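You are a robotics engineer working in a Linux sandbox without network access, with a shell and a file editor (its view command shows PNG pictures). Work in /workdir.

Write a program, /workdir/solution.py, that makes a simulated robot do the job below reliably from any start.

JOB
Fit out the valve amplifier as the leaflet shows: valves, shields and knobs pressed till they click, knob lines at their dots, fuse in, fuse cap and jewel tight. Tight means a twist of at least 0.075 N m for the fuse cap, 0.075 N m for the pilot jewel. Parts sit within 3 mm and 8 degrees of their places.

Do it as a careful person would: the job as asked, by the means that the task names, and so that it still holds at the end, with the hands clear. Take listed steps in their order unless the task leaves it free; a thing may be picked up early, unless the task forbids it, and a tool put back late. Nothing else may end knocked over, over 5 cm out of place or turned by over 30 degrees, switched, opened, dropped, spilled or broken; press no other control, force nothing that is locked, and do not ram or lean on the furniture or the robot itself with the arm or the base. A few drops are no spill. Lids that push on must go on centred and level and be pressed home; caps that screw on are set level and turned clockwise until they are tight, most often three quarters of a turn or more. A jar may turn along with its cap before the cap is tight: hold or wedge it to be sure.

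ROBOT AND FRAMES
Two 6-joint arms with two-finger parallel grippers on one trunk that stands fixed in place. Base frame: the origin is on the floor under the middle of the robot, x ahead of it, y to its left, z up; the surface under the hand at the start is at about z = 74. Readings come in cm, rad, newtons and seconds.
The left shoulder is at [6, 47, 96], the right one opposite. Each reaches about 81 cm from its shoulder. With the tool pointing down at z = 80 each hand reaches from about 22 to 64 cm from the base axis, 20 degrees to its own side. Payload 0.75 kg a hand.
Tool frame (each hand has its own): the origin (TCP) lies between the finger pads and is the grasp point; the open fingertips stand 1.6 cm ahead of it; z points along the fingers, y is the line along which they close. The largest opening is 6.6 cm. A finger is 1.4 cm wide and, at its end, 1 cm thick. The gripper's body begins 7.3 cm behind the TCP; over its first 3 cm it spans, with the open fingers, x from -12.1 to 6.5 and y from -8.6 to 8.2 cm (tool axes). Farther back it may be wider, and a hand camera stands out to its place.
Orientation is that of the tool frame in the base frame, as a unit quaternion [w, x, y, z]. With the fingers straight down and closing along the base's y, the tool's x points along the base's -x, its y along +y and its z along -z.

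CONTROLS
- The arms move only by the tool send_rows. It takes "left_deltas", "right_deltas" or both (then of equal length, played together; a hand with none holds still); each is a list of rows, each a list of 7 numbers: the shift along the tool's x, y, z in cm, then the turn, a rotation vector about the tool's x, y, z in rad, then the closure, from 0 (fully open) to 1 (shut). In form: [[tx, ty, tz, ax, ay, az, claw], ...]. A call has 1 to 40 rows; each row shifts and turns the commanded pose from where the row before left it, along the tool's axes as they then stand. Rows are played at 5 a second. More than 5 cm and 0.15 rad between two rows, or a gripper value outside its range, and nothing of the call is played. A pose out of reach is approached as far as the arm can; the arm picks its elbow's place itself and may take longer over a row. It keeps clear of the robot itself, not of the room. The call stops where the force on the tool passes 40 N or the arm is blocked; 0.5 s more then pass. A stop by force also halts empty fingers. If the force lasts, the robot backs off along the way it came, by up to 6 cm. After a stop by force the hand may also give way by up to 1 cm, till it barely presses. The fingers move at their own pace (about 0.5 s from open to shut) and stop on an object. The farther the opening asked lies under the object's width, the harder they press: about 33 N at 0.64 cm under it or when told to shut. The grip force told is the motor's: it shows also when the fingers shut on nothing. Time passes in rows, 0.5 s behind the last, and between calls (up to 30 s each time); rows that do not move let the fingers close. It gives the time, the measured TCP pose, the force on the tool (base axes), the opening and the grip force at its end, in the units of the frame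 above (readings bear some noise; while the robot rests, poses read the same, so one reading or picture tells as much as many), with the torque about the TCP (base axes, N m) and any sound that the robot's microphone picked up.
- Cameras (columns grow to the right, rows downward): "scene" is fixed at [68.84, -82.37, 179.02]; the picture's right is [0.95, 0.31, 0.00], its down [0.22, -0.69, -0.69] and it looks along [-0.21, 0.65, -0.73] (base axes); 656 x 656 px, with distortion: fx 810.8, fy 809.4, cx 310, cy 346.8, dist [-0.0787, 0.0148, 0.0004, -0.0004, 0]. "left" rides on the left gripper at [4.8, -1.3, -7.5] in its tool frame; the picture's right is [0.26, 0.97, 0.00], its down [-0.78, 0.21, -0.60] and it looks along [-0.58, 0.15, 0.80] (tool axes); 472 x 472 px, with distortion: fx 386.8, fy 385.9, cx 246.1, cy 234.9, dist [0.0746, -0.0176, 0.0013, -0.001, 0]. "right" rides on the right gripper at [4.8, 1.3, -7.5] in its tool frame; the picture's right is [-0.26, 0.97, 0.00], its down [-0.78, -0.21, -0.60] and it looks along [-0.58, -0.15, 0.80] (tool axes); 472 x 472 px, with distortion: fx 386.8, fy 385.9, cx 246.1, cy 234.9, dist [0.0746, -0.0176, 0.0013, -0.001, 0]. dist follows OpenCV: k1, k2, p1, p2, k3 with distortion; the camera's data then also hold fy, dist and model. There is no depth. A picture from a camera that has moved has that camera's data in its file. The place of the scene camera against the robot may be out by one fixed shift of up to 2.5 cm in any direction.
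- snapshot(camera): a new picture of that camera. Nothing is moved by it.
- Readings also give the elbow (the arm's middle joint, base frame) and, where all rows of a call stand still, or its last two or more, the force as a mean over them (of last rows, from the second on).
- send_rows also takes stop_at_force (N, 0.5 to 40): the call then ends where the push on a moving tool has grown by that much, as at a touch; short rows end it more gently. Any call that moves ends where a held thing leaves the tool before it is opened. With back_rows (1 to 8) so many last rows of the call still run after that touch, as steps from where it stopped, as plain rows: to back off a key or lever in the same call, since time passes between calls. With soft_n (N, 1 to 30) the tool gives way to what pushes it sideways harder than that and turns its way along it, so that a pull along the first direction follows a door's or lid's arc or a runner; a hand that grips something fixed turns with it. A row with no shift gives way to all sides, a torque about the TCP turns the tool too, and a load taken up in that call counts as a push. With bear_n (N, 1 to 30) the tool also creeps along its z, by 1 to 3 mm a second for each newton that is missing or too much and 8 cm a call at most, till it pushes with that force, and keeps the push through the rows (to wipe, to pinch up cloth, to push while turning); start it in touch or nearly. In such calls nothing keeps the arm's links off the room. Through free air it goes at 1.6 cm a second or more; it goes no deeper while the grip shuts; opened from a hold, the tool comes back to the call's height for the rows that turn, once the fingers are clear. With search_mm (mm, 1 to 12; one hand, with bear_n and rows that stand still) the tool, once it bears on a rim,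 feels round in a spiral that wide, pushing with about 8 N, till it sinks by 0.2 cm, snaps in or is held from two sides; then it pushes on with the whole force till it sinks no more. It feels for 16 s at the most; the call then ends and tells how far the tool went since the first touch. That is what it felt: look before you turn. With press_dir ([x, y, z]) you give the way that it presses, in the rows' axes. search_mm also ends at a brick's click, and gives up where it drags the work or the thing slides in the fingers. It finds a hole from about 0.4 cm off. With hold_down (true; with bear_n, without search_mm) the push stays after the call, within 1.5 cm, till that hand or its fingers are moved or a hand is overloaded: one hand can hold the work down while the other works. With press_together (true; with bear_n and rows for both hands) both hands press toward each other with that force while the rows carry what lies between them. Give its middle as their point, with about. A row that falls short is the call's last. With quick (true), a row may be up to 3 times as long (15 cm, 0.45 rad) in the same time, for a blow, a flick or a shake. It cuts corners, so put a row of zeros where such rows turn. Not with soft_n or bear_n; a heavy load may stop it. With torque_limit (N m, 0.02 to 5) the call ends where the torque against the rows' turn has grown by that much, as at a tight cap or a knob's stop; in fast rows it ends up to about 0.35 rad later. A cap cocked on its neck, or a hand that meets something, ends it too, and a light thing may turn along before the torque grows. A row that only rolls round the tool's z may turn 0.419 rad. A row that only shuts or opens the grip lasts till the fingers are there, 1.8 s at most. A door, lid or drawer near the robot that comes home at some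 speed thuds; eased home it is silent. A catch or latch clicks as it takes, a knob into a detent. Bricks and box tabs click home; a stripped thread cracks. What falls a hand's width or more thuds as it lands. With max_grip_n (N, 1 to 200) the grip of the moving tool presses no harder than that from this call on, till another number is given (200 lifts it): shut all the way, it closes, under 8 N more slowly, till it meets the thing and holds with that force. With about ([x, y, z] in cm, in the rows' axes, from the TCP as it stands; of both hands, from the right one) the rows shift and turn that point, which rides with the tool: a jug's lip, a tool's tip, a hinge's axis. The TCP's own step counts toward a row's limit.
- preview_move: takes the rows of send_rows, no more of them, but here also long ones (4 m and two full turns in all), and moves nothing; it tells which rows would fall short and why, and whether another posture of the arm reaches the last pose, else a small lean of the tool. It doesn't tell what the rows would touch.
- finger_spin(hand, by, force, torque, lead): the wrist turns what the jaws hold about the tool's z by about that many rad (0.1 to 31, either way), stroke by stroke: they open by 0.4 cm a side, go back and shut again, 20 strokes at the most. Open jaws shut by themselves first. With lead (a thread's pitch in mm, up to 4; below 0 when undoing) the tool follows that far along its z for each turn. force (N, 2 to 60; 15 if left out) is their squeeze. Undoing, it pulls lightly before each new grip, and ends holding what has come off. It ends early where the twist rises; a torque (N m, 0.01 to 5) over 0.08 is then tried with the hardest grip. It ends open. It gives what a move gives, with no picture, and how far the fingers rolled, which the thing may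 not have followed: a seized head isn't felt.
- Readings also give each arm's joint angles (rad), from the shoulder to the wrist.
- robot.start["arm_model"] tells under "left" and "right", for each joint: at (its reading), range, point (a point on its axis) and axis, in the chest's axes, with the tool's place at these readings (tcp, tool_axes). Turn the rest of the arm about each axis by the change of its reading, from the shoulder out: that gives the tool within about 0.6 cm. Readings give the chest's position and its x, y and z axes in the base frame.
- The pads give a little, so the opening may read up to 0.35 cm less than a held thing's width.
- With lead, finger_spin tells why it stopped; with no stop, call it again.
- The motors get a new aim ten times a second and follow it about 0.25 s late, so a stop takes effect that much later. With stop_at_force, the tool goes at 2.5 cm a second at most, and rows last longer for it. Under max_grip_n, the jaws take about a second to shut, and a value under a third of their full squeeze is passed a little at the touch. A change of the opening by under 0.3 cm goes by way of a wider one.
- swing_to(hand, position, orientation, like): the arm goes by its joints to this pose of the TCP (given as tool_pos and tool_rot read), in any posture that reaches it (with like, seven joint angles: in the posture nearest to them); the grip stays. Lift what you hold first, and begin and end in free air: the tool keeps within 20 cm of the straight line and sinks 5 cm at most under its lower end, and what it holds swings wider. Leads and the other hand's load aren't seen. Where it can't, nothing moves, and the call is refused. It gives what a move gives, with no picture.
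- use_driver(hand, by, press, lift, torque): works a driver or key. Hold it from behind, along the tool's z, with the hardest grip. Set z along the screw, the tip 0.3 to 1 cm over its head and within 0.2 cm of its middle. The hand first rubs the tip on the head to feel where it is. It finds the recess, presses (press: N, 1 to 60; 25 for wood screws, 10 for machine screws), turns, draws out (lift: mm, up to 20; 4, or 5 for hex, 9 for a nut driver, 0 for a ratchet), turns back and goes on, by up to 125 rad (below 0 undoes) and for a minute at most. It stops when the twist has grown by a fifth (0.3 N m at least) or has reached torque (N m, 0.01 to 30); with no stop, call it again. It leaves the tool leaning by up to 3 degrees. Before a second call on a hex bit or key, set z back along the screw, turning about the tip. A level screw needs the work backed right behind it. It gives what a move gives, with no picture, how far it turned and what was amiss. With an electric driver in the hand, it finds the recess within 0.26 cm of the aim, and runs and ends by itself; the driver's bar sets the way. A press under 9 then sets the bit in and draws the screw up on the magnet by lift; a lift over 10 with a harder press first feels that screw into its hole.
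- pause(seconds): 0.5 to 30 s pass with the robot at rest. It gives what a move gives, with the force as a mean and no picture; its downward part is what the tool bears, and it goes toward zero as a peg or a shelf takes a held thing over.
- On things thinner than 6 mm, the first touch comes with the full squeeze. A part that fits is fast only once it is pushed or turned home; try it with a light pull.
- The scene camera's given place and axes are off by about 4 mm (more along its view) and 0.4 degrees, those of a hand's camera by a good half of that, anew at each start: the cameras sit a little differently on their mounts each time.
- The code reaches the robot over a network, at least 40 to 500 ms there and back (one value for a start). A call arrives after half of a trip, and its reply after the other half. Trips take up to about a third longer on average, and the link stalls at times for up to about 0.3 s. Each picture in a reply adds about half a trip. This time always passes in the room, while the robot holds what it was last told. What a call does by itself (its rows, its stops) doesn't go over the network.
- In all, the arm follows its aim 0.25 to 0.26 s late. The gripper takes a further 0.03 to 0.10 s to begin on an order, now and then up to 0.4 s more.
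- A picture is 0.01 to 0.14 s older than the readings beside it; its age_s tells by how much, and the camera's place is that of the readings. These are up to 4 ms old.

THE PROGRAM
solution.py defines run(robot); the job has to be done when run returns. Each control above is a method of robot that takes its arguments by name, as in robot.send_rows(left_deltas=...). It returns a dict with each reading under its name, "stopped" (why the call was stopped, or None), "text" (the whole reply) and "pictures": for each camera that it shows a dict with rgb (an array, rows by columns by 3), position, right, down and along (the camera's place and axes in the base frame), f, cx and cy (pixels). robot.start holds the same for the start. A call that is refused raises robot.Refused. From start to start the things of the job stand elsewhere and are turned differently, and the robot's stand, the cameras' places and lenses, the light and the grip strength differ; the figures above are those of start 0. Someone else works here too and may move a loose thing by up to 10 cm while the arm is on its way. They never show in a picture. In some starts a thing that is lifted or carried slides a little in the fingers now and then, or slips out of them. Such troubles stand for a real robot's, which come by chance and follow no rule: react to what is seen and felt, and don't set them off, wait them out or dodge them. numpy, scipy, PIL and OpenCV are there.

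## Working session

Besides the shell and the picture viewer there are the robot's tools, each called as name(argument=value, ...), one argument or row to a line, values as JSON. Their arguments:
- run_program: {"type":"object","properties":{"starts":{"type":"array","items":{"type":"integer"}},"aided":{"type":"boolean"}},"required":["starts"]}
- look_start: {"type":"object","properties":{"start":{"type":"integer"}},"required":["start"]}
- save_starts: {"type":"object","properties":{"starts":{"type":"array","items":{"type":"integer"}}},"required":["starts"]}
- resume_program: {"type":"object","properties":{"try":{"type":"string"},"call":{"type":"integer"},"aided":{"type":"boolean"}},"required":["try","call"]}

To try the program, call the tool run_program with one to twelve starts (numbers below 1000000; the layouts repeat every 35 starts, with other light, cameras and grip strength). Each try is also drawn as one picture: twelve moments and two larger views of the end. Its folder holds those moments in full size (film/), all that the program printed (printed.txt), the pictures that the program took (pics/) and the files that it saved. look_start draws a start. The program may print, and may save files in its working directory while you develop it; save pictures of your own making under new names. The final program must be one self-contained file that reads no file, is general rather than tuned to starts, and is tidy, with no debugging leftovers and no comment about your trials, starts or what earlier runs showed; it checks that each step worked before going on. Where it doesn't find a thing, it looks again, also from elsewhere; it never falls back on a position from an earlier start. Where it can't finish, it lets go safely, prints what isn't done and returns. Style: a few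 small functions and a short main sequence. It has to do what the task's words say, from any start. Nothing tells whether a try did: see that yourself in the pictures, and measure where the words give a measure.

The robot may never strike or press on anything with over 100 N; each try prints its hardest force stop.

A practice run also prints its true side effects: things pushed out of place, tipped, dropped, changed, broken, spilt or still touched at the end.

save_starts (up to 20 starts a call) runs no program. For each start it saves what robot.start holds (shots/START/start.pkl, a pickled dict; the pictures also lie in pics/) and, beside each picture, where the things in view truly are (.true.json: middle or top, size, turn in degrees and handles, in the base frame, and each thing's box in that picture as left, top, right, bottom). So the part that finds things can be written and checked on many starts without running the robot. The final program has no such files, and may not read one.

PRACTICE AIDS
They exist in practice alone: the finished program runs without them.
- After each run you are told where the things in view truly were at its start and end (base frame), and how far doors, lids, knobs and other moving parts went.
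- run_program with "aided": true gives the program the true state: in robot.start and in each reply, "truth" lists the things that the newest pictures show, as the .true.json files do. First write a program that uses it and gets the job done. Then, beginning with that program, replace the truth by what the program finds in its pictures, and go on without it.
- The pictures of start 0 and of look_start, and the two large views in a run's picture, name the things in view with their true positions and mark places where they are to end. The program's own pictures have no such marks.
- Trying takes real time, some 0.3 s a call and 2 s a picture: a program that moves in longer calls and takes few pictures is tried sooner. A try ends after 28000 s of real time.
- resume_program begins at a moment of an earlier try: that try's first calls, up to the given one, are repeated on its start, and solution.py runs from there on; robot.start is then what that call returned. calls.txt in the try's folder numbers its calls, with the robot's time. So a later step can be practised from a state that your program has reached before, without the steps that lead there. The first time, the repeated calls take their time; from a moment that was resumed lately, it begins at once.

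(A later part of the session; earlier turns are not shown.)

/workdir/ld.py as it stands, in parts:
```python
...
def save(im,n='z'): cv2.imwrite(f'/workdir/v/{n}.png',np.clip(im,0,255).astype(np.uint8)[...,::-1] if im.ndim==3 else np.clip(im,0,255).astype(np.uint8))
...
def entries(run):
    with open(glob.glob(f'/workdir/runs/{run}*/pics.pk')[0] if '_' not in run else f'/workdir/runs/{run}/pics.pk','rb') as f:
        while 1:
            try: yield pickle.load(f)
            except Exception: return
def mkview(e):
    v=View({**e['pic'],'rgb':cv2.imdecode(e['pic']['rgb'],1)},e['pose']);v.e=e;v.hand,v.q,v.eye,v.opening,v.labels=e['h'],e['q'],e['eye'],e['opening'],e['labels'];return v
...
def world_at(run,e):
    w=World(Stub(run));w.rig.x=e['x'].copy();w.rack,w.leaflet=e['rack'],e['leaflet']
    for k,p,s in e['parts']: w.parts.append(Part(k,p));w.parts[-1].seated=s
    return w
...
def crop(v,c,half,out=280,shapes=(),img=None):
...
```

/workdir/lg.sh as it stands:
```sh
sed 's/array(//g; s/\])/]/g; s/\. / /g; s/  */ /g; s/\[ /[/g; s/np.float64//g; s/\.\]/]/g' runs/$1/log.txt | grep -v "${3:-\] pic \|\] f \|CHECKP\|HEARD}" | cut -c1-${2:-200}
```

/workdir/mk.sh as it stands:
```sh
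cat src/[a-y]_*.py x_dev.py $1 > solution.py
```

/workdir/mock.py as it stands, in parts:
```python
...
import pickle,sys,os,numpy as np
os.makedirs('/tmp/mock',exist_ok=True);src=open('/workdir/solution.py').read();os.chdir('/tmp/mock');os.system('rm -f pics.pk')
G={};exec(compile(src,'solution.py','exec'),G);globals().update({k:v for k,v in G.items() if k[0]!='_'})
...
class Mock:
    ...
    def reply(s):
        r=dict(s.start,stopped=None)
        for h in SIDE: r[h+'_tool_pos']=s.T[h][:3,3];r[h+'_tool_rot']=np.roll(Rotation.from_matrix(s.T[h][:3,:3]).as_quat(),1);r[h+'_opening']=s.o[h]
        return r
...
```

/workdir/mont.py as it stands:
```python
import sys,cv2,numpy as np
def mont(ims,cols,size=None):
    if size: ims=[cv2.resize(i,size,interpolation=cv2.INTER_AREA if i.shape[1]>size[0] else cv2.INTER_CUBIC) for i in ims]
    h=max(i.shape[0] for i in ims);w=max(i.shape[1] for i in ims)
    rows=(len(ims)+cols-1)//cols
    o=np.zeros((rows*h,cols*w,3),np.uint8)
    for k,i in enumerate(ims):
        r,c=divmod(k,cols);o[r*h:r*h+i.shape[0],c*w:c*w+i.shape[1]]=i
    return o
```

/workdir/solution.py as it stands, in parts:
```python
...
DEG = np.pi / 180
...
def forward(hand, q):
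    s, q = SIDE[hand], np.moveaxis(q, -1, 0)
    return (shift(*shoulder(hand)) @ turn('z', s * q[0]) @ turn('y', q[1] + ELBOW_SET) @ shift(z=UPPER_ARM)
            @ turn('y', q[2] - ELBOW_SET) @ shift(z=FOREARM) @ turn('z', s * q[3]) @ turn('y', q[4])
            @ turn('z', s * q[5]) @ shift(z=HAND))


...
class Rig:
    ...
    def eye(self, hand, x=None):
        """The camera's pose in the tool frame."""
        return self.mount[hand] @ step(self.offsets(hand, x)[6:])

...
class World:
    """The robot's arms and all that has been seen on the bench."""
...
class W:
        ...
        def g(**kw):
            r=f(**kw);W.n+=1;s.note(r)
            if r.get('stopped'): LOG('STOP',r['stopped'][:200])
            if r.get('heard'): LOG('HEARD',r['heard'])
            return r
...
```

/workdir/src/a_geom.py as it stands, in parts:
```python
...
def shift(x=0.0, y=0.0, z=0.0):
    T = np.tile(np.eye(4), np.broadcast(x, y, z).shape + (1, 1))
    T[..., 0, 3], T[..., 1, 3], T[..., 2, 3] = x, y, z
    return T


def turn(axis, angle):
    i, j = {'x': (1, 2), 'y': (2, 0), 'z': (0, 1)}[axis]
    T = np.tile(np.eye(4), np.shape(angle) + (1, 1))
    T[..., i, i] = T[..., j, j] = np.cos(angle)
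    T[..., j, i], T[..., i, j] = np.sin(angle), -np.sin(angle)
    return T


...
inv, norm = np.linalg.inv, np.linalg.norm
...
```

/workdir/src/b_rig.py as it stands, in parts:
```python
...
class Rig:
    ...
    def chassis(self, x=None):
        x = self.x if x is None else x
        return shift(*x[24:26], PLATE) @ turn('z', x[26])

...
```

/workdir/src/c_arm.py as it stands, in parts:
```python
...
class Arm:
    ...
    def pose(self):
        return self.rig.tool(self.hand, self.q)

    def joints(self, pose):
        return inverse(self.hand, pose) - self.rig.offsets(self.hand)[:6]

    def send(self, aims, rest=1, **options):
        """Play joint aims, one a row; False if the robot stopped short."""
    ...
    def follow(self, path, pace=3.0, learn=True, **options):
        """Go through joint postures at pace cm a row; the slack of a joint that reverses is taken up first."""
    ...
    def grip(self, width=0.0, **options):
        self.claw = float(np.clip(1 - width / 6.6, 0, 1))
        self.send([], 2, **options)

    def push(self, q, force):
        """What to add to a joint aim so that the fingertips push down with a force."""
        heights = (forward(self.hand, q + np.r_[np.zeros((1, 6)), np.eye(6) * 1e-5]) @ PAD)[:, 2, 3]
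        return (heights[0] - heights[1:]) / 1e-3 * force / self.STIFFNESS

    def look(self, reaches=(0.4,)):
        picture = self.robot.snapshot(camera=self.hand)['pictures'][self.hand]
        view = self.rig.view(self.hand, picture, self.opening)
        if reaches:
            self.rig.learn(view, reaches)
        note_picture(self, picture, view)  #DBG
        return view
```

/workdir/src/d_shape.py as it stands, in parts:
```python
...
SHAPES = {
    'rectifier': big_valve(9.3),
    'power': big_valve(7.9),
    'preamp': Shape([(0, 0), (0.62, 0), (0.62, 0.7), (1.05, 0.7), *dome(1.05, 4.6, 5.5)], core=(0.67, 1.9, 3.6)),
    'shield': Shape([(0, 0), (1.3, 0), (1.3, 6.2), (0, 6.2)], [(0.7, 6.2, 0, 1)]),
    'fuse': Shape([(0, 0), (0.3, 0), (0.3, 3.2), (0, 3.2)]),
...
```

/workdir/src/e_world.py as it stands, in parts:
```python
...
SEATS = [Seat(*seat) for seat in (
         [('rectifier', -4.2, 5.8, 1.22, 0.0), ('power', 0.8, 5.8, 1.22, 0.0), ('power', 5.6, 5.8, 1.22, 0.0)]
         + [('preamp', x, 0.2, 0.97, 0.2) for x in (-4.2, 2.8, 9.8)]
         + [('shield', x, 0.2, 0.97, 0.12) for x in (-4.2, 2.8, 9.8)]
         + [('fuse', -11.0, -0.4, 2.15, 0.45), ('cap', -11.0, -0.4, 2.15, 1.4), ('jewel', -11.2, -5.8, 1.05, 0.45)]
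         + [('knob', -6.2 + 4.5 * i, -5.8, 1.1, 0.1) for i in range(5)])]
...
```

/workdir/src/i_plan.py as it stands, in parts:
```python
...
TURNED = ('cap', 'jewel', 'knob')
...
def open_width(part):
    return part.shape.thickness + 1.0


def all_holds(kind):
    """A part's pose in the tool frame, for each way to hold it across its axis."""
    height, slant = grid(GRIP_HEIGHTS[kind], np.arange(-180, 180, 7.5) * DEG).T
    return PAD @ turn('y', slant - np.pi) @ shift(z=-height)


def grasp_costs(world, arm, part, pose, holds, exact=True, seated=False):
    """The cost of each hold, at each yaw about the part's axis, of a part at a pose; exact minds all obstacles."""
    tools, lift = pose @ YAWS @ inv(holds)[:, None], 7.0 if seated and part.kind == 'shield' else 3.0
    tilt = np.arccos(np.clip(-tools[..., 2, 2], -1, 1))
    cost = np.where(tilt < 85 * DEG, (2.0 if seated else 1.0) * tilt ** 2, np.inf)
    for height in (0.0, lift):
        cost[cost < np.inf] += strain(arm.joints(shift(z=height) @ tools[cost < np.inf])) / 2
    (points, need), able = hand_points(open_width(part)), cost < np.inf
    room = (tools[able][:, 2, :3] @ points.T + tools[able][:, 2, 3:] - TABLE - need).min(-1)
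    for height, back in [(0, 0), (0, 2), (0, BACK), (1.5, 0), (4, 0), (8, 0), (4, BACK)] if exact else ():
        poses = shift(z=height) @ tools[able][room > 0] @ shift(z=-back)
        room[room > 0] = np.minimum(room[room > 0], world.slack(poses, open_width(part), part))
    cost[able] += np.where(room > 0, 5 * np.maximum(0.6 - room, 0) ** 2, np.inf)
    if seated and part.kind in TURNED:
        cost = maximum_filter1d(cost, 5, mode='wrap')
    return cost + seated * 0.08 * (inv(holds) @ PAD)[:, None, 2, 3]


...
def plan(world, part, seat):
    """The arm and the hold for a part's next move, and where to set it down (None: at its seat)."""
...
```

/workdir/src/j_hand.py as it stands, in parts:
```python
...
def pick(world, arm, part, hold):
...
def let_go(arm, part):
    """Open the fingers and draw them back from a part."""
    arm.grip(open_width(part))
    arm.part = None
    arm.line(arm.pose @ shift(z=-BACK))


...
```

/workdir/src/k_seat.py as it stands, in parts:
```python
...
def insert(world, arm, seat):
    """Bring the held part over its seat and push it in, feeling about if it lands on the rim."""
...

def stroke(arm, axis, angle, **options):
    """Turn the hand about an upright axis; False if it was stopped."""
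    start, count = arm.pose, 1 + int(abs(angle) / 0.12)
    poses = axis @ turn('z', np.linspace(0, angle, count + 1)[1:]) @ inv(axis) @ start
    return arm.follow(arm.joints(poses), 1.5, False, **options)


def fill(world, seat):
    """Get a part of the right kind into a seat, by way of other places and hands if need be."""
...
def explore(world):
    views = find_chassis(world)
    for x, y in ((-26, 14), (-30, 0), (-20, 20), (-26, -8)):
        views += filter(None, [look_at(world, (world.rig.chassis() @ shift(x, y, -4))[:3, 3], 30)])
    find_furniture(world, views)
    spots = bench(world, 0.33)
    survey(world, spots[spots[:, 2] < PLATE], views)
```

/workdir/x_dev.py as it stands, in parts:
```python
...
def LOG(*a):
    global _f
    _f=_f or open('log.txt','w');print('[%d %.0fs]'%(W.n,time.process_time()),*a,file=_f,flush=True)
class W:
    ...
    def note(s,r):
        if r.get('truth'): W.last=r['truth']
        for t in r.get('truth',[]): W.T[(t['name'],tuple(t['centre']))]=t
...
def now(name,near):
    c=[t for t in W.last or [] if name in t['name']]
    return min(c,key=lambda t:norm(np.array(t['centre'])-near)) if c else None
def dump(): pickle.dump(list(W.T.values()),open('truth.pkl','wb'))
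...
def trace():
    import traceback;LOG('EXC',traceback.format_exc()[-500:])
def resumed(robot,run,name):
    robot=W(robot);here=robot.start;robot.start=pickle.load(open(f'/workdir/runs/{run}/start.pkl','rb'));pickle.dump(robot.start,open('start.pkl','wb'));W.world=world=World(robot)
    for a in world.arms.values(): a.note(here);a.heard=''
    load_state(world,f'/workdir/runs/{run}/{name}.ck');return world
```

View /workdir/v/z.png

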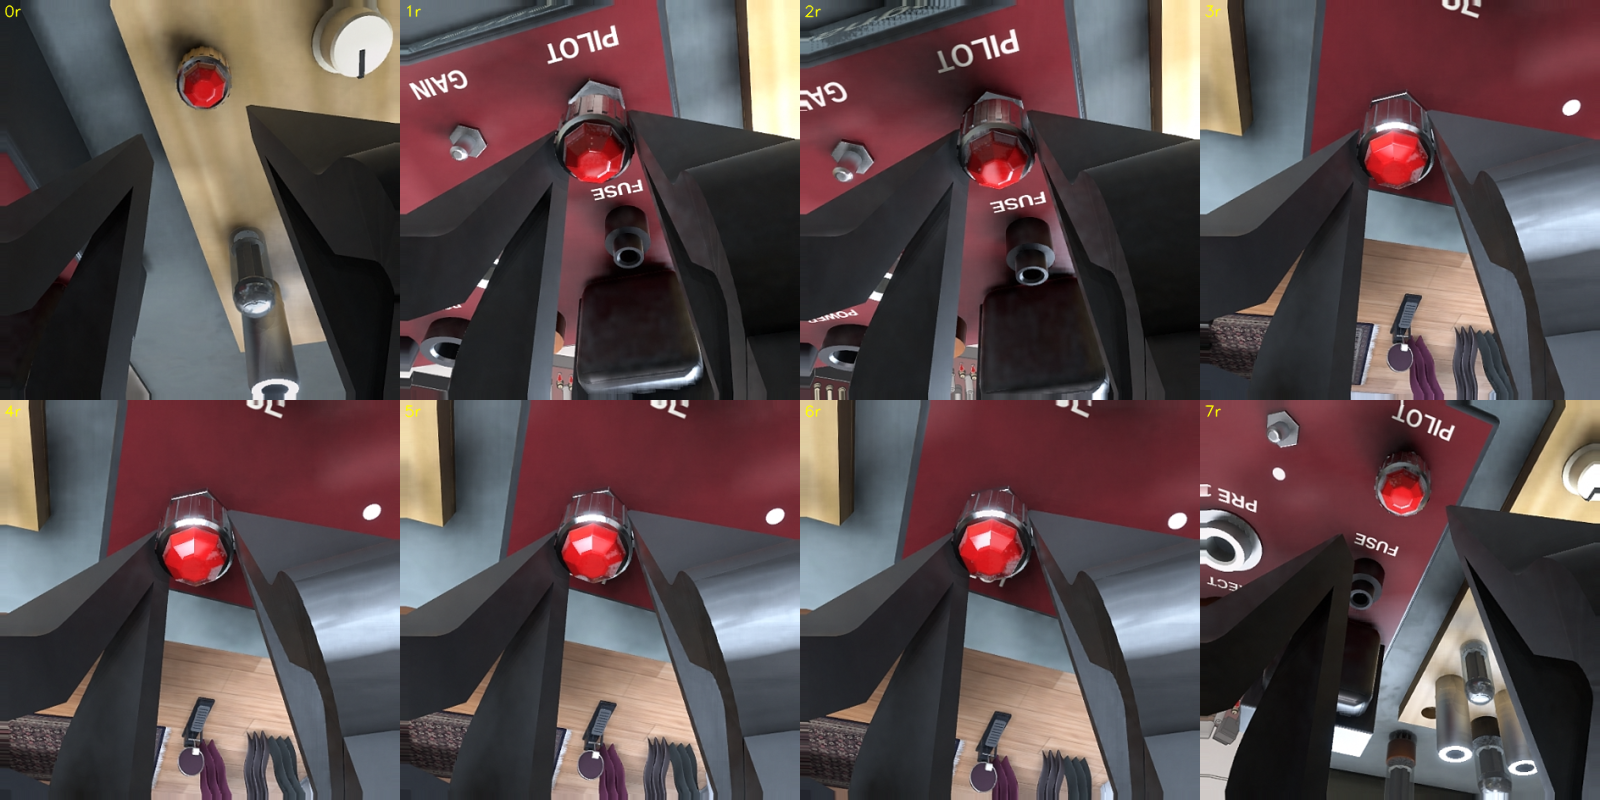

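```bash
cd /workdir && cat > e16.py <<'EOF'
def xstroke(arm,axis,angle,force=3,**o):
    start,count=arm.pose,1+int(abs(angle)/0.12)
    q=arm.joints(axis@turn('z',np.linspace(0,angle,count+1)[1:])@inv(axis)@start)
    return arm.follow([k+arm.push(k,force) for k in q],1.5,False,**o)
def pull(arm,S):
    a=arm.aim;z=arm.pose[2,3];arm.send([arm.q+arm.lag[0]*[0,1,0,0,0,0]+arm.push(arm.q,-8)],2);LOG('pull',round(arm.pose[2,3]-z,2),arm.reply['right_contact_force']);arm.send([a],2);LOG('back',round(arm.pose[2,3]-z,2))
def run(robot):
    world=resumed(robot,'024_start1','s');robot=world.robot
    try:
        for i in (11,):
            seat=SEATS[i];LOG('=====',seat.kind)
            part=min((p for p in world.parts if p.kind==seat.kind and not p.seated and not p.lying),key=lambda p:norm(p.middle-[36,-6,76]))
            arm,hold,stop=plan(world,part,seat);pick(world,arm,part,shift(-.3,0,-.1)@hold)
            insert(world,arm,seat);S=world.seat(seat);LOG(arm.hold[:3,3])
            for s in range(7):
                r=robot.finger_spin(hand='right',by=3.14,torque=.1,lead=1.);arm.note(r);arm.aim=arm.q
                LOG({k:v for k,v in r.items() if not k.startswith(('left','right','chest','text','truth','pict'))},((arm.pose@arm.hold-S)[:3,3]*10).round(1),arm.q[5],r['right_wrist_torque'][2],r['right_opening']);arm.look()
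                if r['stopped']: break
            arm.grip();pull(arm,S)
            for k in range(14):
                arm.send([arm.aim+[0,0,0,0,0,.02]],2);r=arm.reply;LOG(((arm.aim-arm.q)*1e3).round(),'q6 %.3f'%arm.q[5],'T',r['right_wrist_torque'][2])
                if (arm.aim-arm.q)[5]>.025: break
            part.pose,part.seated=S,True;let_go(arm,part);arm.look()
    except Exception: trace()
    finally: dump()
EOF
sh mk.sh e16.py
```

```text
(no output)
```

resume_program(
  try="024_start1",
  call=52,
  aided=true,
)

```text
start 1: the program ran to its end; ended at 126 s after 0 calls; force stops 0; side effects: none; picture: runs/027_start1/film.png
truly, at the start (base frame, cm): amplifier chassis middle [56.4, -23.4, 79.7], turned -48.0 degrees; glass fuse middle [39.6, -3.1, 76.0], turned -45.0 degrees; rectifier valve middle [59.9, 8.2, 78.6], turned -65.0 degrees; power valve middle [41.8, 23.2, 77.9], turned 86.0 degrees; power valve middle [49.8, 7.1, 78.4], turned -45.0 degrees; preamp valve middle [39.0, 4.2, 77.6], turned -45.0 degrees; valve shield middle [36.6, 15.6, 77.1], turned -166.0 degrees; preamp valve middle [43.0, 0.3, 77.6], turned -45.0 degrees; valve shield middle [46.4, 3.7, 78.7], turned -45.0 degrees; preamp valve middle [47.0, -3.7, 77.6], turned -45.0 degrees; valve shield middle [50.3, -0.3, 78.7], turned -45.0 degrees; pointer knob middle [26.4, -9.4, 75.0], turned 122.0 degrees; pointer knob middle [32.8, -9.9, 76.4], turned -45.0 degrees; pointer knob middle [36.8, -13.9, 76.4], turned -45.0 degrees; pointer knob middle [32.2, -2.5, 76.4], turned -45.0 degrees; pointer knob middle [36.2, -6.5, 76.4], turned -45.0 degrees
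truly, at the end (base frame, cm): amplifier chassis middle [56.4, -23.4, 79.7], turned -48.0 degrees; glass fuse middle [39.6, -3.1, 76.0], turned -45.0 degrees; rectifier valve middle [59.9, 8.2, 78.6], turned -65.0 degrees; power valve middle [41.8, 23.2, 77.9], turned 86.0 degrees; power valve middle [49.8, 7.1, 78.4], turned -45.0 degrees; preamp valve middle [39.0, 4.2, 77.6], turned -45.0 degrees; valve shield middle [36.6, 15.6, 77.1], turned -166.0 degrees; preamp valve middle [43.0, 0.3, 77.6], turned -45.0 degrees; valve shield middle [46.4, 3.7, 78.7], turned -45.0 degrees; preamp valve middle [47.0, -3.7, 77.6], turned -45.0 degrees; valve shield middle [50.3, -0.3, 78.7], turned -45.0 degrees; pointer knob middle [26.4, -9.4, 75.0], turned 122.0 degrees; pointer knob middle [32.8, -9.9, 76.4], turned -45.0 degrees; pointer knob middle [36.8, -13.9, 76.4], turned -45.0 degrees; pointer knob middle [32.2, -2.5, 76.4], turned -45.0 degrees; pointer knob middle [36.2, -6.5, 76.4], turned -45.0 degrees
```

```bash
cd /workdir && sh lg.sh 027_start1 290 "\] pic \|CHECKP" | sed 's/^\[[0-9]* [0-9]*s\] //' 
```

```text
===== jewel
route jewel 4.0 [('r', 0, 0.9, [45., -19., 80], 1)] 2
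EXC raceback (most recent call last):
 File "solution.py", line 1299, in run
 arm,hold,stop=plan(world,part,seat);pick(world,arm,part,shift(-.3,0,-.1)@hold)
 ~~~~^^^^^^^^^^^^^^^^^^^^^^^^^^^^^^^^^^^^^^
 File "solution.py", line 1083, in pick
 yaw = best_yaw(world, arm, part, part.pose, hold)
 File "solution.py", line 1058, in best_yaw
 raise Trouble(f'the hand finds no room at the {part.kind}')
<run_path>.Trouble: the hand finds no room at the jewel
```

```bash
cd /workdir && sed -i 's/shift(-.3,0,-.1)@hold/shift(-.3)@hold/' e16.py; sh mk.sh e16.py; python - <<'EOF'
from ld import *
E=list(entries('026_start1'));w=world_at('026_start1',E[0]);p=[p for p in w.parts if p.kind=='jewel'][0];print(p.pose[:3,3])
H=all_holds('jewel')[24:25];print(grasp_costs(w,w.arms['right'],p,p.pose,H).round(1),grasp_costs(w,w.arms['right'],p,p.pose,shift(-.3)@H).round(1))
EOF
```

```text
[ 40.46 -10.46  75.56]
[[1.4 1.4 1.4 1.4 inf 1.4 1.4 1.4 1.4 1.5 1.5 1.5 1.6 1.6 1.7 inf inf 1.6 1.6 1.5 1.5 1.5 1.4 1.4]] [[1.4 1.4 1.4 1.4 inf 1.4 1.4 1.4 1.4 1.5 1.5 1.5 1.6 1.6 1.7 inf inf 1.6 1.6 1.5 1.5 1.5 1.4 1.4]]
```

resume_program(
  try="024_start1",
  call=52,
  aided=true,
)

```text
start 1: the program ran to its end; ended at 225 s after 38 calls; force stops 0; side effects: none; picture: runs/028_start1/film.png
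truly, at the start (base frame, cm): amplifier chassis middle [56.4, -23.4, 79.7], turned -48.0 degrees; glass fuse middle [39.6, -3.1, 76.0], turned -45.0 degrees; rectifier valve middle [59.9, 8.2, 78.6], turned -65.0 degrees; power valve middle [41.8, 23.2, 77.9], turned 86.0 degrees; power valve middle [49.8, 7.1, 78.4], turned -45.0 degrees; preamp valve middle [39.0, 4.2, 77.6], turned -45.0 degrees; valve shield middle [36.6, 15.6, 77.1], turned -166.0 degrees; preamp valve middle [43.0, 0.3, 77.6], turned -45.0 degrees; valve shield middle [46.4, 3.7, 78.7], turned -45.0 degrees; preamp valve middle [47.0, -3.7, 77.6], turned -45.0 degrees; valve shield middle [50.3, -0.3, 78.7], turned -45.0 degrees; pointer knob middle [26.4, -9.4, 75.0], turned 122.0 degrees; pointer knob middle [32.8, -9.9, 76.4], turned -45.0 degrees; pointer knob middle [36.8, -13.9, 76.4], turned -45.0 degrees; pointer knob middle [32.2, -2.5, 76.4], turned -45.0 degrees; pointer knob middle [36.2, -6.5, 76.4], turned -45.0 degrees
truly, at the end (base frame, cm): amplifier chassis middle [56.4, -23.4, 79.7], turned -48.0 degrees; rectifier valve middle [59.9, 8.2, 78.6], turned -65.0 degrees; power valve middle [41.8, 23.2, 77.9], turned 86.0 degrees; power valve middle [49.8, 7.1, 78.4], turned -45.0 degrees; valve shield middle [36.6, 15.6, 77.1], turned -166.0 degrees; preamp valve middle [47.0, -3.7, 77.6], turned -45.0 degrees; valve shield middle [50.3, -0.3, 78.7], turned -45.0 degrees; pointer knob middle [26.4, -9.4, 75.0], turned 122.0 degrees; pointer knob middle [32.8, -9.9, 76.4], turned -45.0 degrees; pointer knob middle [36.8, -13.9, 76.4], turned -45.0 degrees; pointer knob middle [32.2, -2.5, 76.4], turned -45.0 degrees; fuse cap middle [33.0, 5.5, 75.1], turned -172.0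 degrees; pilot jewel middle [44.6, -19.0, 81.3], turned 148.0 degrees; valve rack middle [41.3, -1.4, 74.8], turned -45.0 degrees; amplifier leaflet middle [83.7, -15.8, 87.3], turned -49.0 degrees
```

```bash
cd /workdir && sh lg.sh 028_start1 290 "\] pic \|CHECKP" | sed 's/^\[[0-9]* [0-9]*s\] //' 
```

```text
===== jewel
route jewel 4.0 [('r', 0, 0.9, [45., -19., 80], 1)] 2
sight jewel score 0.35 moved [-0.13 0.11 -0.04] err None
grip 2.0 [-0 0.75 0.41 -0.13 0.17 -0.12]
hold 0.27 [0.6 -0.19 -0.93 0 0.21 0 ] err None
f 0.0 [-0.2 -0.1 9.2] F [-6 -4 3] 
f 3.0 [-0.6 -0.9 5.2] F [-4 -5 3] 
f 3.0 [-0 -0.5 3.4] F [-3 -3 4] 
f 3.0 [0.6 0.4 1 ] F [1 -1 6] 
f 3.0 [0.8 0.4 1 ] F [0 -0 9] 
peck 0 height 0.11 
[0.01 -0.02 1.95]
STOP the arm has no room for the strokes
{'stopped': 'the arm has no room for the strokes', 'time': 216.3, 'fingers rolled': 2.88, 'strokes': 6} [-1.7 0 1.2] 3.0554294762462177 0.03 2.01
pull 0.01 [10.7, 11.2, -16.1]
back -0.0
[1 1 -1 -2 1 18] q6 3.057 T 0.04
[3 1 -3 -9 3 38] q6 3.058 T 0.05
```

```bash
cd /workdir && python - <<'EOF'
def sub(f,a,b):
    s=open(f).read();assert a in s,(f,a);open(f,'w').write(s.replace(a,b))
sub('src/i_plan.py',"""    if seated and part.kind in TURNED:
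        cost = maximum_filter1d(cost, 5, mode='wrap')
""","""    if seated and stroke and part.kind in TURNED:
        cost = maximum_filter1d(cost, 5, mode='wrap')
""")
sub('src/i_plan.py',"exact=True, seated=False):","exact=True, seated=False, stroke=True):")
sub('src/k_seat.py','''def stroke(arm, axis, angle, **options):
    """Turn the hand about an upright axis; False if it was stopped."""
    start, count = arm.pose, 1 + int(abs(angle) / 0.12)
    poses = axis @ turn('z', np.linspace(0, angle, count + 1)[1:]) @ inv(axis) @ start
    return arm.follow(arm.joints(poses), 1.5, False, **options)
''','''class Grip:
    """A hand on a seated part, which it can turn about the seat's axis within a range of yaws."""

    def __init__(self, world, arm, seat):
        self.arm, self.part, self.axis, self.yaw = arm, arm.part, world.seat(seat), 0.0
        self.axis[:3, 3] = (arm.pose @ arm.hold)[:3, 3]
        self.start = arm.pose
        cost = grasp_costs(world, arm, arm.part, self.axis, (inv(self.start) @ self.axis)[None], True, True, False)[0]
        free = cost < min(cost.min() + 3, 99)
        self.low, self.high = (way * 15 * DEG * np.r_[free[way * np.arange(1, 9)], False].argmin() for way in (-1, 1))

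    def swing(self, yaw, force=0.0, **options):
        arm, count = self.arm, 1 + int(abs(yaw - self.yaw) / 0.12)
        path = arm.joints(self.axis @ turn('z', np.linspace(self.yaw, yaw, count + 1)[1:]) @ inv(self.axis) @ self.start)
        done = arm.follow([q + arm.push(q, force) for q in path], 1.5, False, **options)
        turned = (inv(self.axis) @ arm.pose @ inv(self.start) @ self.axis)
        self.yaw = np.arctan2(turned[1, 0], turned[0, 0])
        return done

    def again(self, yaw):
        self.arm.grip(open_width(self.part))
        self.swing(yaw)
        self.arm.grip()
''')
EOF
cat > e16.py <<'EOF'
def run(robot):
    world=resumed(robot,'024_start1','s');robot=world.robot
    try:
        for i in (9,10,11):
            seat=SEATS[i];LOG('=====',seat.kind)
            if i==9: fill(world,seat);continue
            part=min((p for p in world.parts if p.kind==seat.kind and not p.seated and not p.lying),key=lambda p:norm(p.middle-[36,-6,76]))
            arm,hold,stop=plan(world,part,seat);pick(world,arm,part,hold)
            insert(world,arm,seat);S=world.seat(seat);g=Grip(world,arm,seat);LOG(g.low/DEG,g.high/DEG);total=0;hard=0
            while total<1700 and hard<4:
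                out=[]
                while g.yaw>g.low+.1 and hard<4:
                    y=g.yaw;g.swing(max(g.low,g.yaw-(40 if not hard else 10)*DEG),2);total+=(y-g.yaw)/DEG;r=arm.reply;lag=arm.aim-arm.q
                    a=[(forward('right',arm.q+d*1e-4)@inv(forward('right',arm.q)))[1,0]/1e-4 for d in np.eye(6)]
                    out.append('%d:%d/%.2f'%(total,lag[5]*1e3,r['right_wrist_torque'][2]));hard+=lag[5]>.03
                LOG(' '.join(out),((arm.pose@arm.hold-S)[:3,3]*10).round(1),r['right_opening'])
                if hard<4: g.again(g.high)
            arm.send([arm.q]);part.pose,part.seated=S,True;let_go(arm,part);arm.look()
    except Exception: trace()
    finally: dump()
EOF
sh mk.sh e16.py; python - <<'EOF'
import re
s=open('/workdir/solution.py').read().replace("world=resumed(robot,'024_start1','s');robot=world.robot","robot=W(robot);W.world=world=World(robot);explore(world)")
open('/tmp/sol.py','w').write(s)
EOF
sed "s#/workdir/solution.py#/tmp/sol.py#" mock.py > /tmp/mock.py; python /tmp/mock.py 1 | grep -v "\]   f \|pic" | cut -c1-150 | tail -12
```

```text
[273 7s] HEARD snap
[273 7s] peck 0 height -0.05 snapsnap
[273 7s] -119.99999999999999 119.99999999999999
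[276 7s] 39:0/0.01 79:0/0.01 119:0/0.01 [-1.1 -0.9 -2.8] 1.98
[285 7s] 159:0/0.01 199:0/0.01 239:0/0.01 279:0/0.01 319:0/0.01 359:0/0.01 [-1.1 -0.9 -2.8] 1.98
[294 8s] 399:0/0.01 439:0/0.01 479:0/0.01 519:0/0.01 559:0/0.01 599:0/0.01 [-1.1 -0.9 -2.8] 1.98
[303 8s] 639:0/0.01 679:0/0.01 719:0/0.01 759:0/0.01 799:0/0.01 839:0/0.01 [-1.1 -0.9 -2.8] 1.98
[312 8s] 879:0/0.01 919:0/0.01 959:0/0.01 999:0/0.01 1039:0/0.01 1079:0/0.01 [-1.1 -0.9 -2.8] 1.98
[321 8s] 1119:0/0.01 1159:0/0.01 1199:0/0.01 1239:0/0.01 1279:0/0.01 1319:0/0.01 [-1.1 -0.9 -2.8] 1.98
[330 8s] 1359:0/0.01 1399:0/0.01 1439:0/0.01 1479:0/0.01 1519:0/0.01 1559:0/0.01 [-1.1 -0.9 -2.8] 1.98
[339 8s] 1599:0/0.01 1639:0/0.01 1679:0/0.01 1719:0/0.01 1759:0/0.01 1799:0/0.01 [-1.1 -0.9 -2.8] 1.98
```

resume_program(
  try="024_start1",
  call=52,
  aided=true,
)

```text
start 1: the program ran to its end; ended at 701 s after 303 calls; force stops 0; side effects: none; picture: runs/029_start1/film.png
truly, at the start (base frame, cm): amplifier chassis middle [56.4, -23.4, 79.7], turned -48.0 degrees; glass fuse middle [39.6, -3.1, 76.0], turned -45.0 degrees; rectifier valve middle [59.9, 8.2, 78.6], turned -65.0 degrees; power valve middle [41.8, 23.2, 77.9], turned 86.0 degrees; power valve middle [49.8, 7.1, 78.4], turned -45.0 degrees; preamp valve middle [39.0, 4.2, 77.6], turned -45.0 degrees; valve shield middle [36.6, 15.6, 77.1], turned -166.0 degrees; preamp valve middle [43.0, 0.3, 77.6], turned -45.0 degrees; valve shield middle [46.4, 3.7, 78.7], turned -45.0 degrees; preamp valve middle [47.0, -3.7, 77.6], turned -45.0 degrees; valve shield middle [50.3, -0.3, 78.7], turned -45.0 degrees; pointer knob middle [26.4, -9.4, 75.0], turned 122.0 degrees; pointer knob middle [32.8, -9.9, 76.4], turned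 -45.0 degrees; pointer knob middle [36.8, -13.9, 76.4], turned -45.0 degrees; pointer knob middle [32.2, -2.5, 76.4], turned -45.0 degrees; pointer knob middle [36.2, -6.5, 76.4], turned -45.0 degrees
truly, at the end (base frame, cm): amplifier chassis middle [56.3, -23.3, 79.7], turned -48.0 degrees; rectifier valve middle [59.9, 8.2, 78.6], turned -65.0 degrees; power valve middle [41.8, 23.2, 77.9], turned 86.0 degrees; power valve middle [49.3, 6.6, 78.4], turned -45.0 degrees; valve shield middle [36.6, 15.6, 77.1], turned -166.0 degrees; preamp valve middle [42.5, -0.2, 77.6], turned -45.0 degrees; preamp valve middle [46.5, -4.2, 77.6], turned -45.0 degrees; valve shield middle [49.9, -0.8, 78.7], turned -45.0 degrees; pointer knob middle [26.4, -9.7, 75.0], turned 125.0 degrees; pointer knob middle [32.4, -10.4, 76.4], turned -45.0 degrees; pointer knob middle [36.3, -14.3, 76.4], turned -45.0 degrees; pointer knob middle [31.8, -3.0, 76.4], turned -45.0 degrees; pointer knob middle [35.8, -7.0, 76.4], turned -45.0 degrees; fuse cap middle [48.6, -15.4, 82.1], turned -130.0 degrees; pilot jewel middle [44.5, -18.9, 80.9], turned -47.0 degrees; valve rack middle [40.8, -2.0, 74.8], turned -45.0 degrees
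```

```bash
cd /workdir && sh lg.sh 029_start1 290 | sed 's/^\[[0-9]* [0-9]*s\] //'; grep HEARD runs/029_start1/log.txt 
```

```text
===== fuse
route fuse 3.6 [('r', 0, 2.65, [49., -15., 80], 1)] 2
sight fuse score 0.23 moved [-0.34 -0.13 -0.01] err ([-2.2, -0.8, 0.3], 'tilt 0/0')
grip 0.47 [-0.03 0.15 0.47 -0.07 -0.08 -0.09]
hold 0.00 [-0 0 0 0 -0 0] err ([-1.3, 0.7, 1.4], 'tilt 0/0')
peck 0 height 1.77 
peck 1 height 1.78 
peck 2 height -0.34 
===== cap
route cap 4.6 [('r', 30, 1.25, [49., -16., 81], 1)] 2
sight cap score 0.42 moved [-0.18 -0.21 -0.02] err None
grip 1.99 [0.17 0.24 0.18 -0.01 -0.16 -0.31]
hold 0.45 [0.22 -0.23 -0.95 0 3.59 0 ] err None
peck 0 height 0.40 
-45.0 45.0
39:12/0.15 [1.1 0.5 4.3] 1.98
79:3/0.09 119:7/0.17 130:0/0.13 [1 0.1 2.2] 1.98
170:-7/0.10 209:7/0.12 220:7/0.11 [0.9 0.1 1.3] 1.97
260:-8/0.07 300:0/0.15 310:-2/0.16 [1.7 0.3 1.5] 1.95
350:8/0.06 390:-5/0.15 401:2/0.16 [1.1 0.1 1.2] 1.98
441:-2/0.09 481:0/0.11 491:5/0.27 [1.9 0.2 0.8] 1.96
531:4/0.10 571:11/0.10 581:9/0.16 [1.4 0.2 1.2] 1.98
621:-22/0.13 661:1/0.16 672:6/0.29 [1.5 0.3 0.6] 1.96
711:0/0.07 752:-9/0.17 761:1/0.12 [0.8 0.5 -0.2] 1.99
801:-17/0.08 842:-7/0.11 851:-5/0.16 [1.2 0.5 0.3] 1.98
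891:-17/0.07 932:0/0.17 942:-6/0.16 [1.4 0.5 -0.6] 1.98
982:-9/0.09 1022:2/0.15 1032:0/0.16 [1.9 0.3 0.1] 1.96
1072:-12/0.15 1111:6/0.47 1122:3/0.31 [2.7 0.2 -0.4] 2.0
1161:2/0.32 1201:16/0.48 1211:5/0.34 [2.3 0.4 -0.7] 1.99
1250:21/0.33 1290:5/0.44 1301:5/0.38 [2.9 0.4 -0.7] 1.99
1340:8/0.38 1379:16/0.55 1390:3/0.35 [2.1 0.7 -1.5] 2.02
1429:-3/0.38 1469:19/0.59 1480:13/0.34 [3.5 0.6 -2 ] 1.98
1519:16/0.33 1558:2/0.47 1570:0/0.37 [3.6 0.6 -1.4] 1.98
1609:11/0.43 1649:14/0.50 1660:5/0.35 [3.3 0.6 -1.6] 1.98
1698:10/0.43 1738:16/0.50 1749:10/0.33 [3.8 0.8 -2.1] 2.04
===== jewel
route jewel 4.0 [('r', 0, 0.9, [45., -19., 80], 1)] 2
sight jewel score 0.34 moved [-0.5 -0.42 -0.04] err None
sight jewel score 0.32 moved [0.01 -0.02 -0 ] err None
grip 2.01 [-0.06 -0.02 0.53 0.07 -0.01 0.12]
hold 0.28 [-1.45 -0.27 -1.46 0 5.75 0 ] err None
peck 0 height 0.08 
-119.99999999999999 119.99999999999999
40:1/-0.02 79:6/0.08 119:3/0.09 [-0 0.5 -0.1] 2.01
160:-5/0.12 199:1/0.01 239:1/0.01 279:1/0.01 319:-8/0.04 359:6/0.11 [-0.5 3.2 0.5] 1.98
399:-8/0.03 439:-1/-0.01 479:-1/0.00 519:0/-0.03 559:6/0.09 599:1/0.11 [-0.4 3.6 0.4] 1.94
639:5/0.16 679:0/0.06 719:0/-0.03 758:-4/0.01 798:3/0.04 838:0/0.08 [-0.4 4.6 -0.5] 1.95
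878:1/0.11 918:-4/0.02 958:-9/0.03 998:-6/0.01 1038:5/0.03 1078:-4/0.08 [-0.2 4.5 -0.9] 1.97
STOP stopped in row 8 (right hand): the held thing left the tool; the commanded pose is now the measured one
1117:7/0.18 1157:-1/0.09 1195:0/-0.01 1235:9/-0.07 1276:0/0.02 1317:-1/0.11 [7.4 -9.6 4.4] 0.01
STOP stopped in row 7 (right hand): the held thing left the tool; the commanded pose is now the measured one
1357:17/0.28 1397:10/0.12 1436:24/0.17 1475:15/0.26 1504:0/-0.05 1544:0/0.09 1557:1/0.12 [7.2 -9.4 6 ] 0.0
1598:3/0.01 1637:13/0.13 1676:12/0.15 1715:18/0.25 1755:7/0.17 1794:13/0.24 [-1.4 0.7 4.4] 1.92
```

```bash
cd /workdir && python - <<'EOF'
from ld import *
for r in ('029_start1','024_start1','024_start34'):
  last=None;o=[]
  for e in entries(r):
    c=[t['centre'][:2] for t in e['truth'] if 'knob' in t['name'] and abs(t['centre'][2]-76.4)<.15]
    if c and c!=last: o.append((e['n'],e['held'] and e['held'][0],c[-1]));last=c
  print(r,o)
EOF
cat > e16.py <<'EOF'
def run(robot):
    world=resumed(robot,'024_start1','s');robot=world.robot
    try:
        for i,way in ((12,-1),(14,1)):
            seat=SEATS[i];LOG('=====',seat.kind)
            part=min((p for p in world.parts if p.kind==seat.kind and not p.seated and not p.lying),key=lambda p:norm(p.middle-[36,-6,76]))
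            arm,hold,stop=plan(world,part,seat);pick(world,arm,part,hold)
            insert(world,arm,seat);S=world.seat(seat);g=Grip(world,arm,seat);LOG(g.low/DEG,g.high/DEG);total=0;hard=0
            arm.look();LOG(now('knob',S[:3,3])['yaw'])
            while total<400 and hard<2:
                out=[];end=g.low if way<0 else g.high
                while (end-g.yaw)*way>.1 and hard<2:
                    y=g.yaw;g.swing(np.clip(g.yaw+way*15*DEG,g.low,g.high),0);total+=abs(y-g.yaw)/DEG;r=arm.reply;lag=arm.aim-arm.q
                    out.append('%d:%d/%.2f'%(total,lag[5]*1e3,r['right_wrist_torque'][2]));hard+=abs(lag[5])>.025
                arm.look();LOG(' '.join(out),((arm.pose@arm.hold-S)[:3,3]*10).round(1),r['right_opening'],now('knob',S[:3,3])['yaw'])
                if hard<2: g.again(-end)
            arm.send([arm.q]);part.pose,part.seated=S,True;let_go(arm,part);arm.look();LOG(now('knob',S[:3,3])['yaw'])
    except Exception: trace()
    finally: dump()
EOF
sh mk.sh e16.py
```

```text
029_start1 [(4, None, [36.2, -6.5]), (13, 'fuse', [35.8, -7.0])]
024_start1 [(3, None, [36.2, -6.5]), (253, 'preamp', [36.2, -6.5]), (284, 'preamp', [36.3, -6.4]), (317, 'preamp', [36.4, -6.4]), (488, 'fuse', [36.5, -6.3]), (595, 'knob', [32.5, -2.3]), (627, 'knob', [32.5, -2.3]), (659, 'knob', [32.5, -2.3])]
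024_start34 [(3, None, [36.2, 7.6]), (223, 'preamp', [36.2, 7.6]), (280, 'preamp', [36.1, 7.6]), (311, 'preamp', [35.9, 7.4]), (551, 'fuse', [35.9, 7.7]), (588, 'knob', [35.9, 7.7]), (606, None, [38.9, 13.4]), (610, None, [40.0, 15.6]), (621, 'knob', [40.0, 15.6])]
```

resume_program(
  try="024_start1",
  call=52,
  aided=true,
)

```text
start 1: the program ran to its end; ended at 404 s after 172 calls; force stops 0; side effects: none; picture: runs/030_start1/film.png
truly, at the start (base frame, cm): amplifier chassis middle [56.4, -23.4, 79.7], turned -48.0 degrees; glass fuse middle [39.6, -3.1, 76.0], turned -45.0 degrees; rectifier valve middle [59.9, 8.2, 78.6], turned -65.0 degrees; power valve middle [41.8, 23.2, 77.9], turned 86.0 degrees; power valve middle [49.8, 7.1, 78.4], turned -45.0 degrees; preamp valve middle [39.0, 4.2, 77.6], turned -45.0 degrees; valve shield middle [36.6, 15.6, 77.1], turned -166.0 degrees; preamp valve middle [43.0, 0.3, 77.6], turned -45.0 degrees; valve shield middle [46.4, 3.7, 78.7], turned -45.0 degrees; preamp valve middle [47.0, -3.7, 77.6], turned -45.0 degrees; valve shield middle [50.3, -0.3, 78.7], turned -45.0 degrees; pointer knob middle [26.4, -9.4, 75.0], turned 122.0 degrees; pointer knob middle [32.8, -9.9, 76.4], turned -45.0 degrees; pointer knob middle [36.8, -13.9, 76.4], turned -45.0 degrees; pointer knob middle [32.2, -2.5, 76.4], turned -45.0 degrees; pointer knob middle [36.2, -6.5, 76.4], turned -45.0 degrees
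truly, at the end (base frame, cm): amplifier chassis middle [56.4, -23.4, 79.7], turned -48.0 degrees; rectifier valve middle [59.9, 8.2, 78.6], turned -65.0 degrees; power valve middle [41.8, 23.2, 77.9], turned 86.0 degrees; power valve middle [49.8, 7.1, 78.4], turned -45.0 degrees; preamp valve middle [39.0, 4.2, 77.6], turned -45.0 degrees; valve shield middle [36.6, 15.6, 77.1], turned -166.0 degrees; valve shield middle [46.4, 3.7, 78.7], turned -45.0 degrees; pointer knob middle [26.4, -9.4, 75.0], turned 122.0 degrees; pointer knob middle [54.0, -29.3, 80.7], turned 115.0 degrees; pointer knob middle [36.8, -13.9, 76.4], turned -45.0 degrees; pointer knob middle [47.9, -22.7, 80.7], turned 72.0 degrees; fuse cap middle [33.0, 5.5, 75.1], turned -172.0 degrees; pilot jewel middle [40.2, -10.5, 76.6], turned -45.0 degrees; amplifier leaflet middle [83.7, -15.8, 87.3], turned -49.0 degrees; valve rack middle [41.3, -1.4, 74.8], turned -45.0 degrees; cloth tray middle [76.4, -15.6, 53.1], turned -45.0 degrees
```

```bash
cd /workdir && sh lg.sh 030_start1 390 | sed 's/^\[[0-9]* [0-9]*s\] //'; grep HEARD runs/030_start1/log.txt 
```

```text
===== knob
route knob 3.3 [('r', 0, 1.05, [48., -23., 80], 1)] 2
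sight knob score 0.36 moved [-0.12 0.06 -0.08] err ([-0.4, 1.2, 0.1], 'tilt 0/0')
grip 1.99 [0.08 0.22 0.94 -0.02 -0.04 -0.15]
hold 0.46 [-0.67 -0.04 -0.97 0 3.21 0 ] err ([0.3, -0 , -0.1], 'tilt 3/0')
line -109.0 1.1928134674616042
peck 0 height -0.05 snap
-119.99999999999999 119.99999999999999
-78.0
14:13/-0.01 29:10/0.00 44:9/0.06 59:9/0.07 74:12/0.05 89:10/0.05 104:17/0.12 119:9/0.10 [-0.1 -1.2 -0.7] 2.01 167.0
133:13/0.14 148:15/0.08 162:13/0.03 177:10/0.04 192:6/0.01 207:12/0.14 222:9/-0.02 236:14/0.00 251:13/-0.04 266:12/0.03 281:12/-0.02 296:8/0.00 311:5/0.07 326:9/0.10 341:10/0.09 355:11/0.13 [-0.2 1 -1.1] 1.99 -67.0
370:12/0.12 385:11/0.09 399:15/0.03 414:14/0.11 428:22/0.07 442:12/0.11 457:13/0.00 472:12/0.02 486:17/-0.05 501:9/0.01 516:13/0.03 530:14/0.06 545:18/0.05 559:16/0.10 574:12/0.06 588:14/0.12 595:19/0.12 [0 0.3 -0.9] 1.99 71.0
72.0
===== knob
route knob 3.6 [('r', 0, 1.05, [54., -29., 80], 1)] 2
sight knob score 0.36 moved [-0.01 0.09 -0.08] err ([0.8, 1.7, -0.8], 'tilt 0/0')
grip 2.0 [0.17 -0.44 -0.06 0.07 -0.09 -0.34]
hold 0.40 [-2.72 -0.41 0.83 0 5.15 0 ] err ([-0.1, 0 , 0.7], 'tilt 5/0')
line -109.0 1.1528960655932545
peck 0 height 0.06 snap
-119.99999999999999 119.99999999999999
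-78.0
15:0/0.02 30:6/-0.03 45:9/-0.04 60:-2/-0.01 76:4/-0.06 91:1/-0.13 106:-3/-0.12 120:6/-0.10 [-0.8 1.9 1.1] 2.0 38.0
135:11/-0.09 151:0/-0.08 166:-1/-0.07 181:7/-0.03 196:8/0.02 211:-1/-0.07 226:6/-0.02 241:6/0.01 257:5/-0.04 271:4/-0.02 286:1/-0.05 301:-1/-0.01 316:-2/-0.15 331:3/-0.13 346:5/-0.12 359:0/-0.10 [1.2 0.2 0.5] 2.01 -109.0
374:9/-0.13 390:6/0.01 405:5/0.00 420:1/-0.02 435:3/-0.03 451:5/0.00 466:0/0.04 481:8/-0.04 496:2/-0.10 511:-2/-0.05 525:1/-0.04 540:0/-0.14 555:0/-0.11 570:2/-0.11 585:-2/-0.12 599:-1/-0.11 [1.3 -0.1 1.7] 2.0 115.0
115.0
[27 2s] HEARD snap
[48 3s] HEARD pop
[57 3s] HEARD snap
[70 3s] HEARD pop
[75 3s] HEARD snap
[114 5s] HEARD snap
[119 5s] HEARD pop
[130 5s] HEARD snap
```

```bash
cd /workdir && cat > t30.py <<'EOF'
from ld import *
ims=[]
for r in ('024_start1','024_start34','026_start1'):
    E=list(entries(r));ch=[t for t in E[0]['truth'] if 'chassis' in t['name']][0]
    for i,e in enumerate(E):
        if e['held'] and e['held'][0]=='fuse' and not (E[i-1]['held']):
            for e in (E[i-1],e):
                v=mkview(e);w=world_at(r,e);G=w.rig.chassis()@inv(shift(*ch['centre'])@turn('z',ch['yaw']*DEG))
                t=[t for t in e['truth'] if 'fuse' in t['name']][0];P=G@shift(*t['centre'])@shift(z=-1.6)
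                ims.append(crop(v,P[:3,3]+[0,0,2],1.8,400,[(SHAPES['fuse'],P)] if len(ims)>3 else []))
save(mont(ims,3))
EOF
python t30.py
```

```text
(no output)
```

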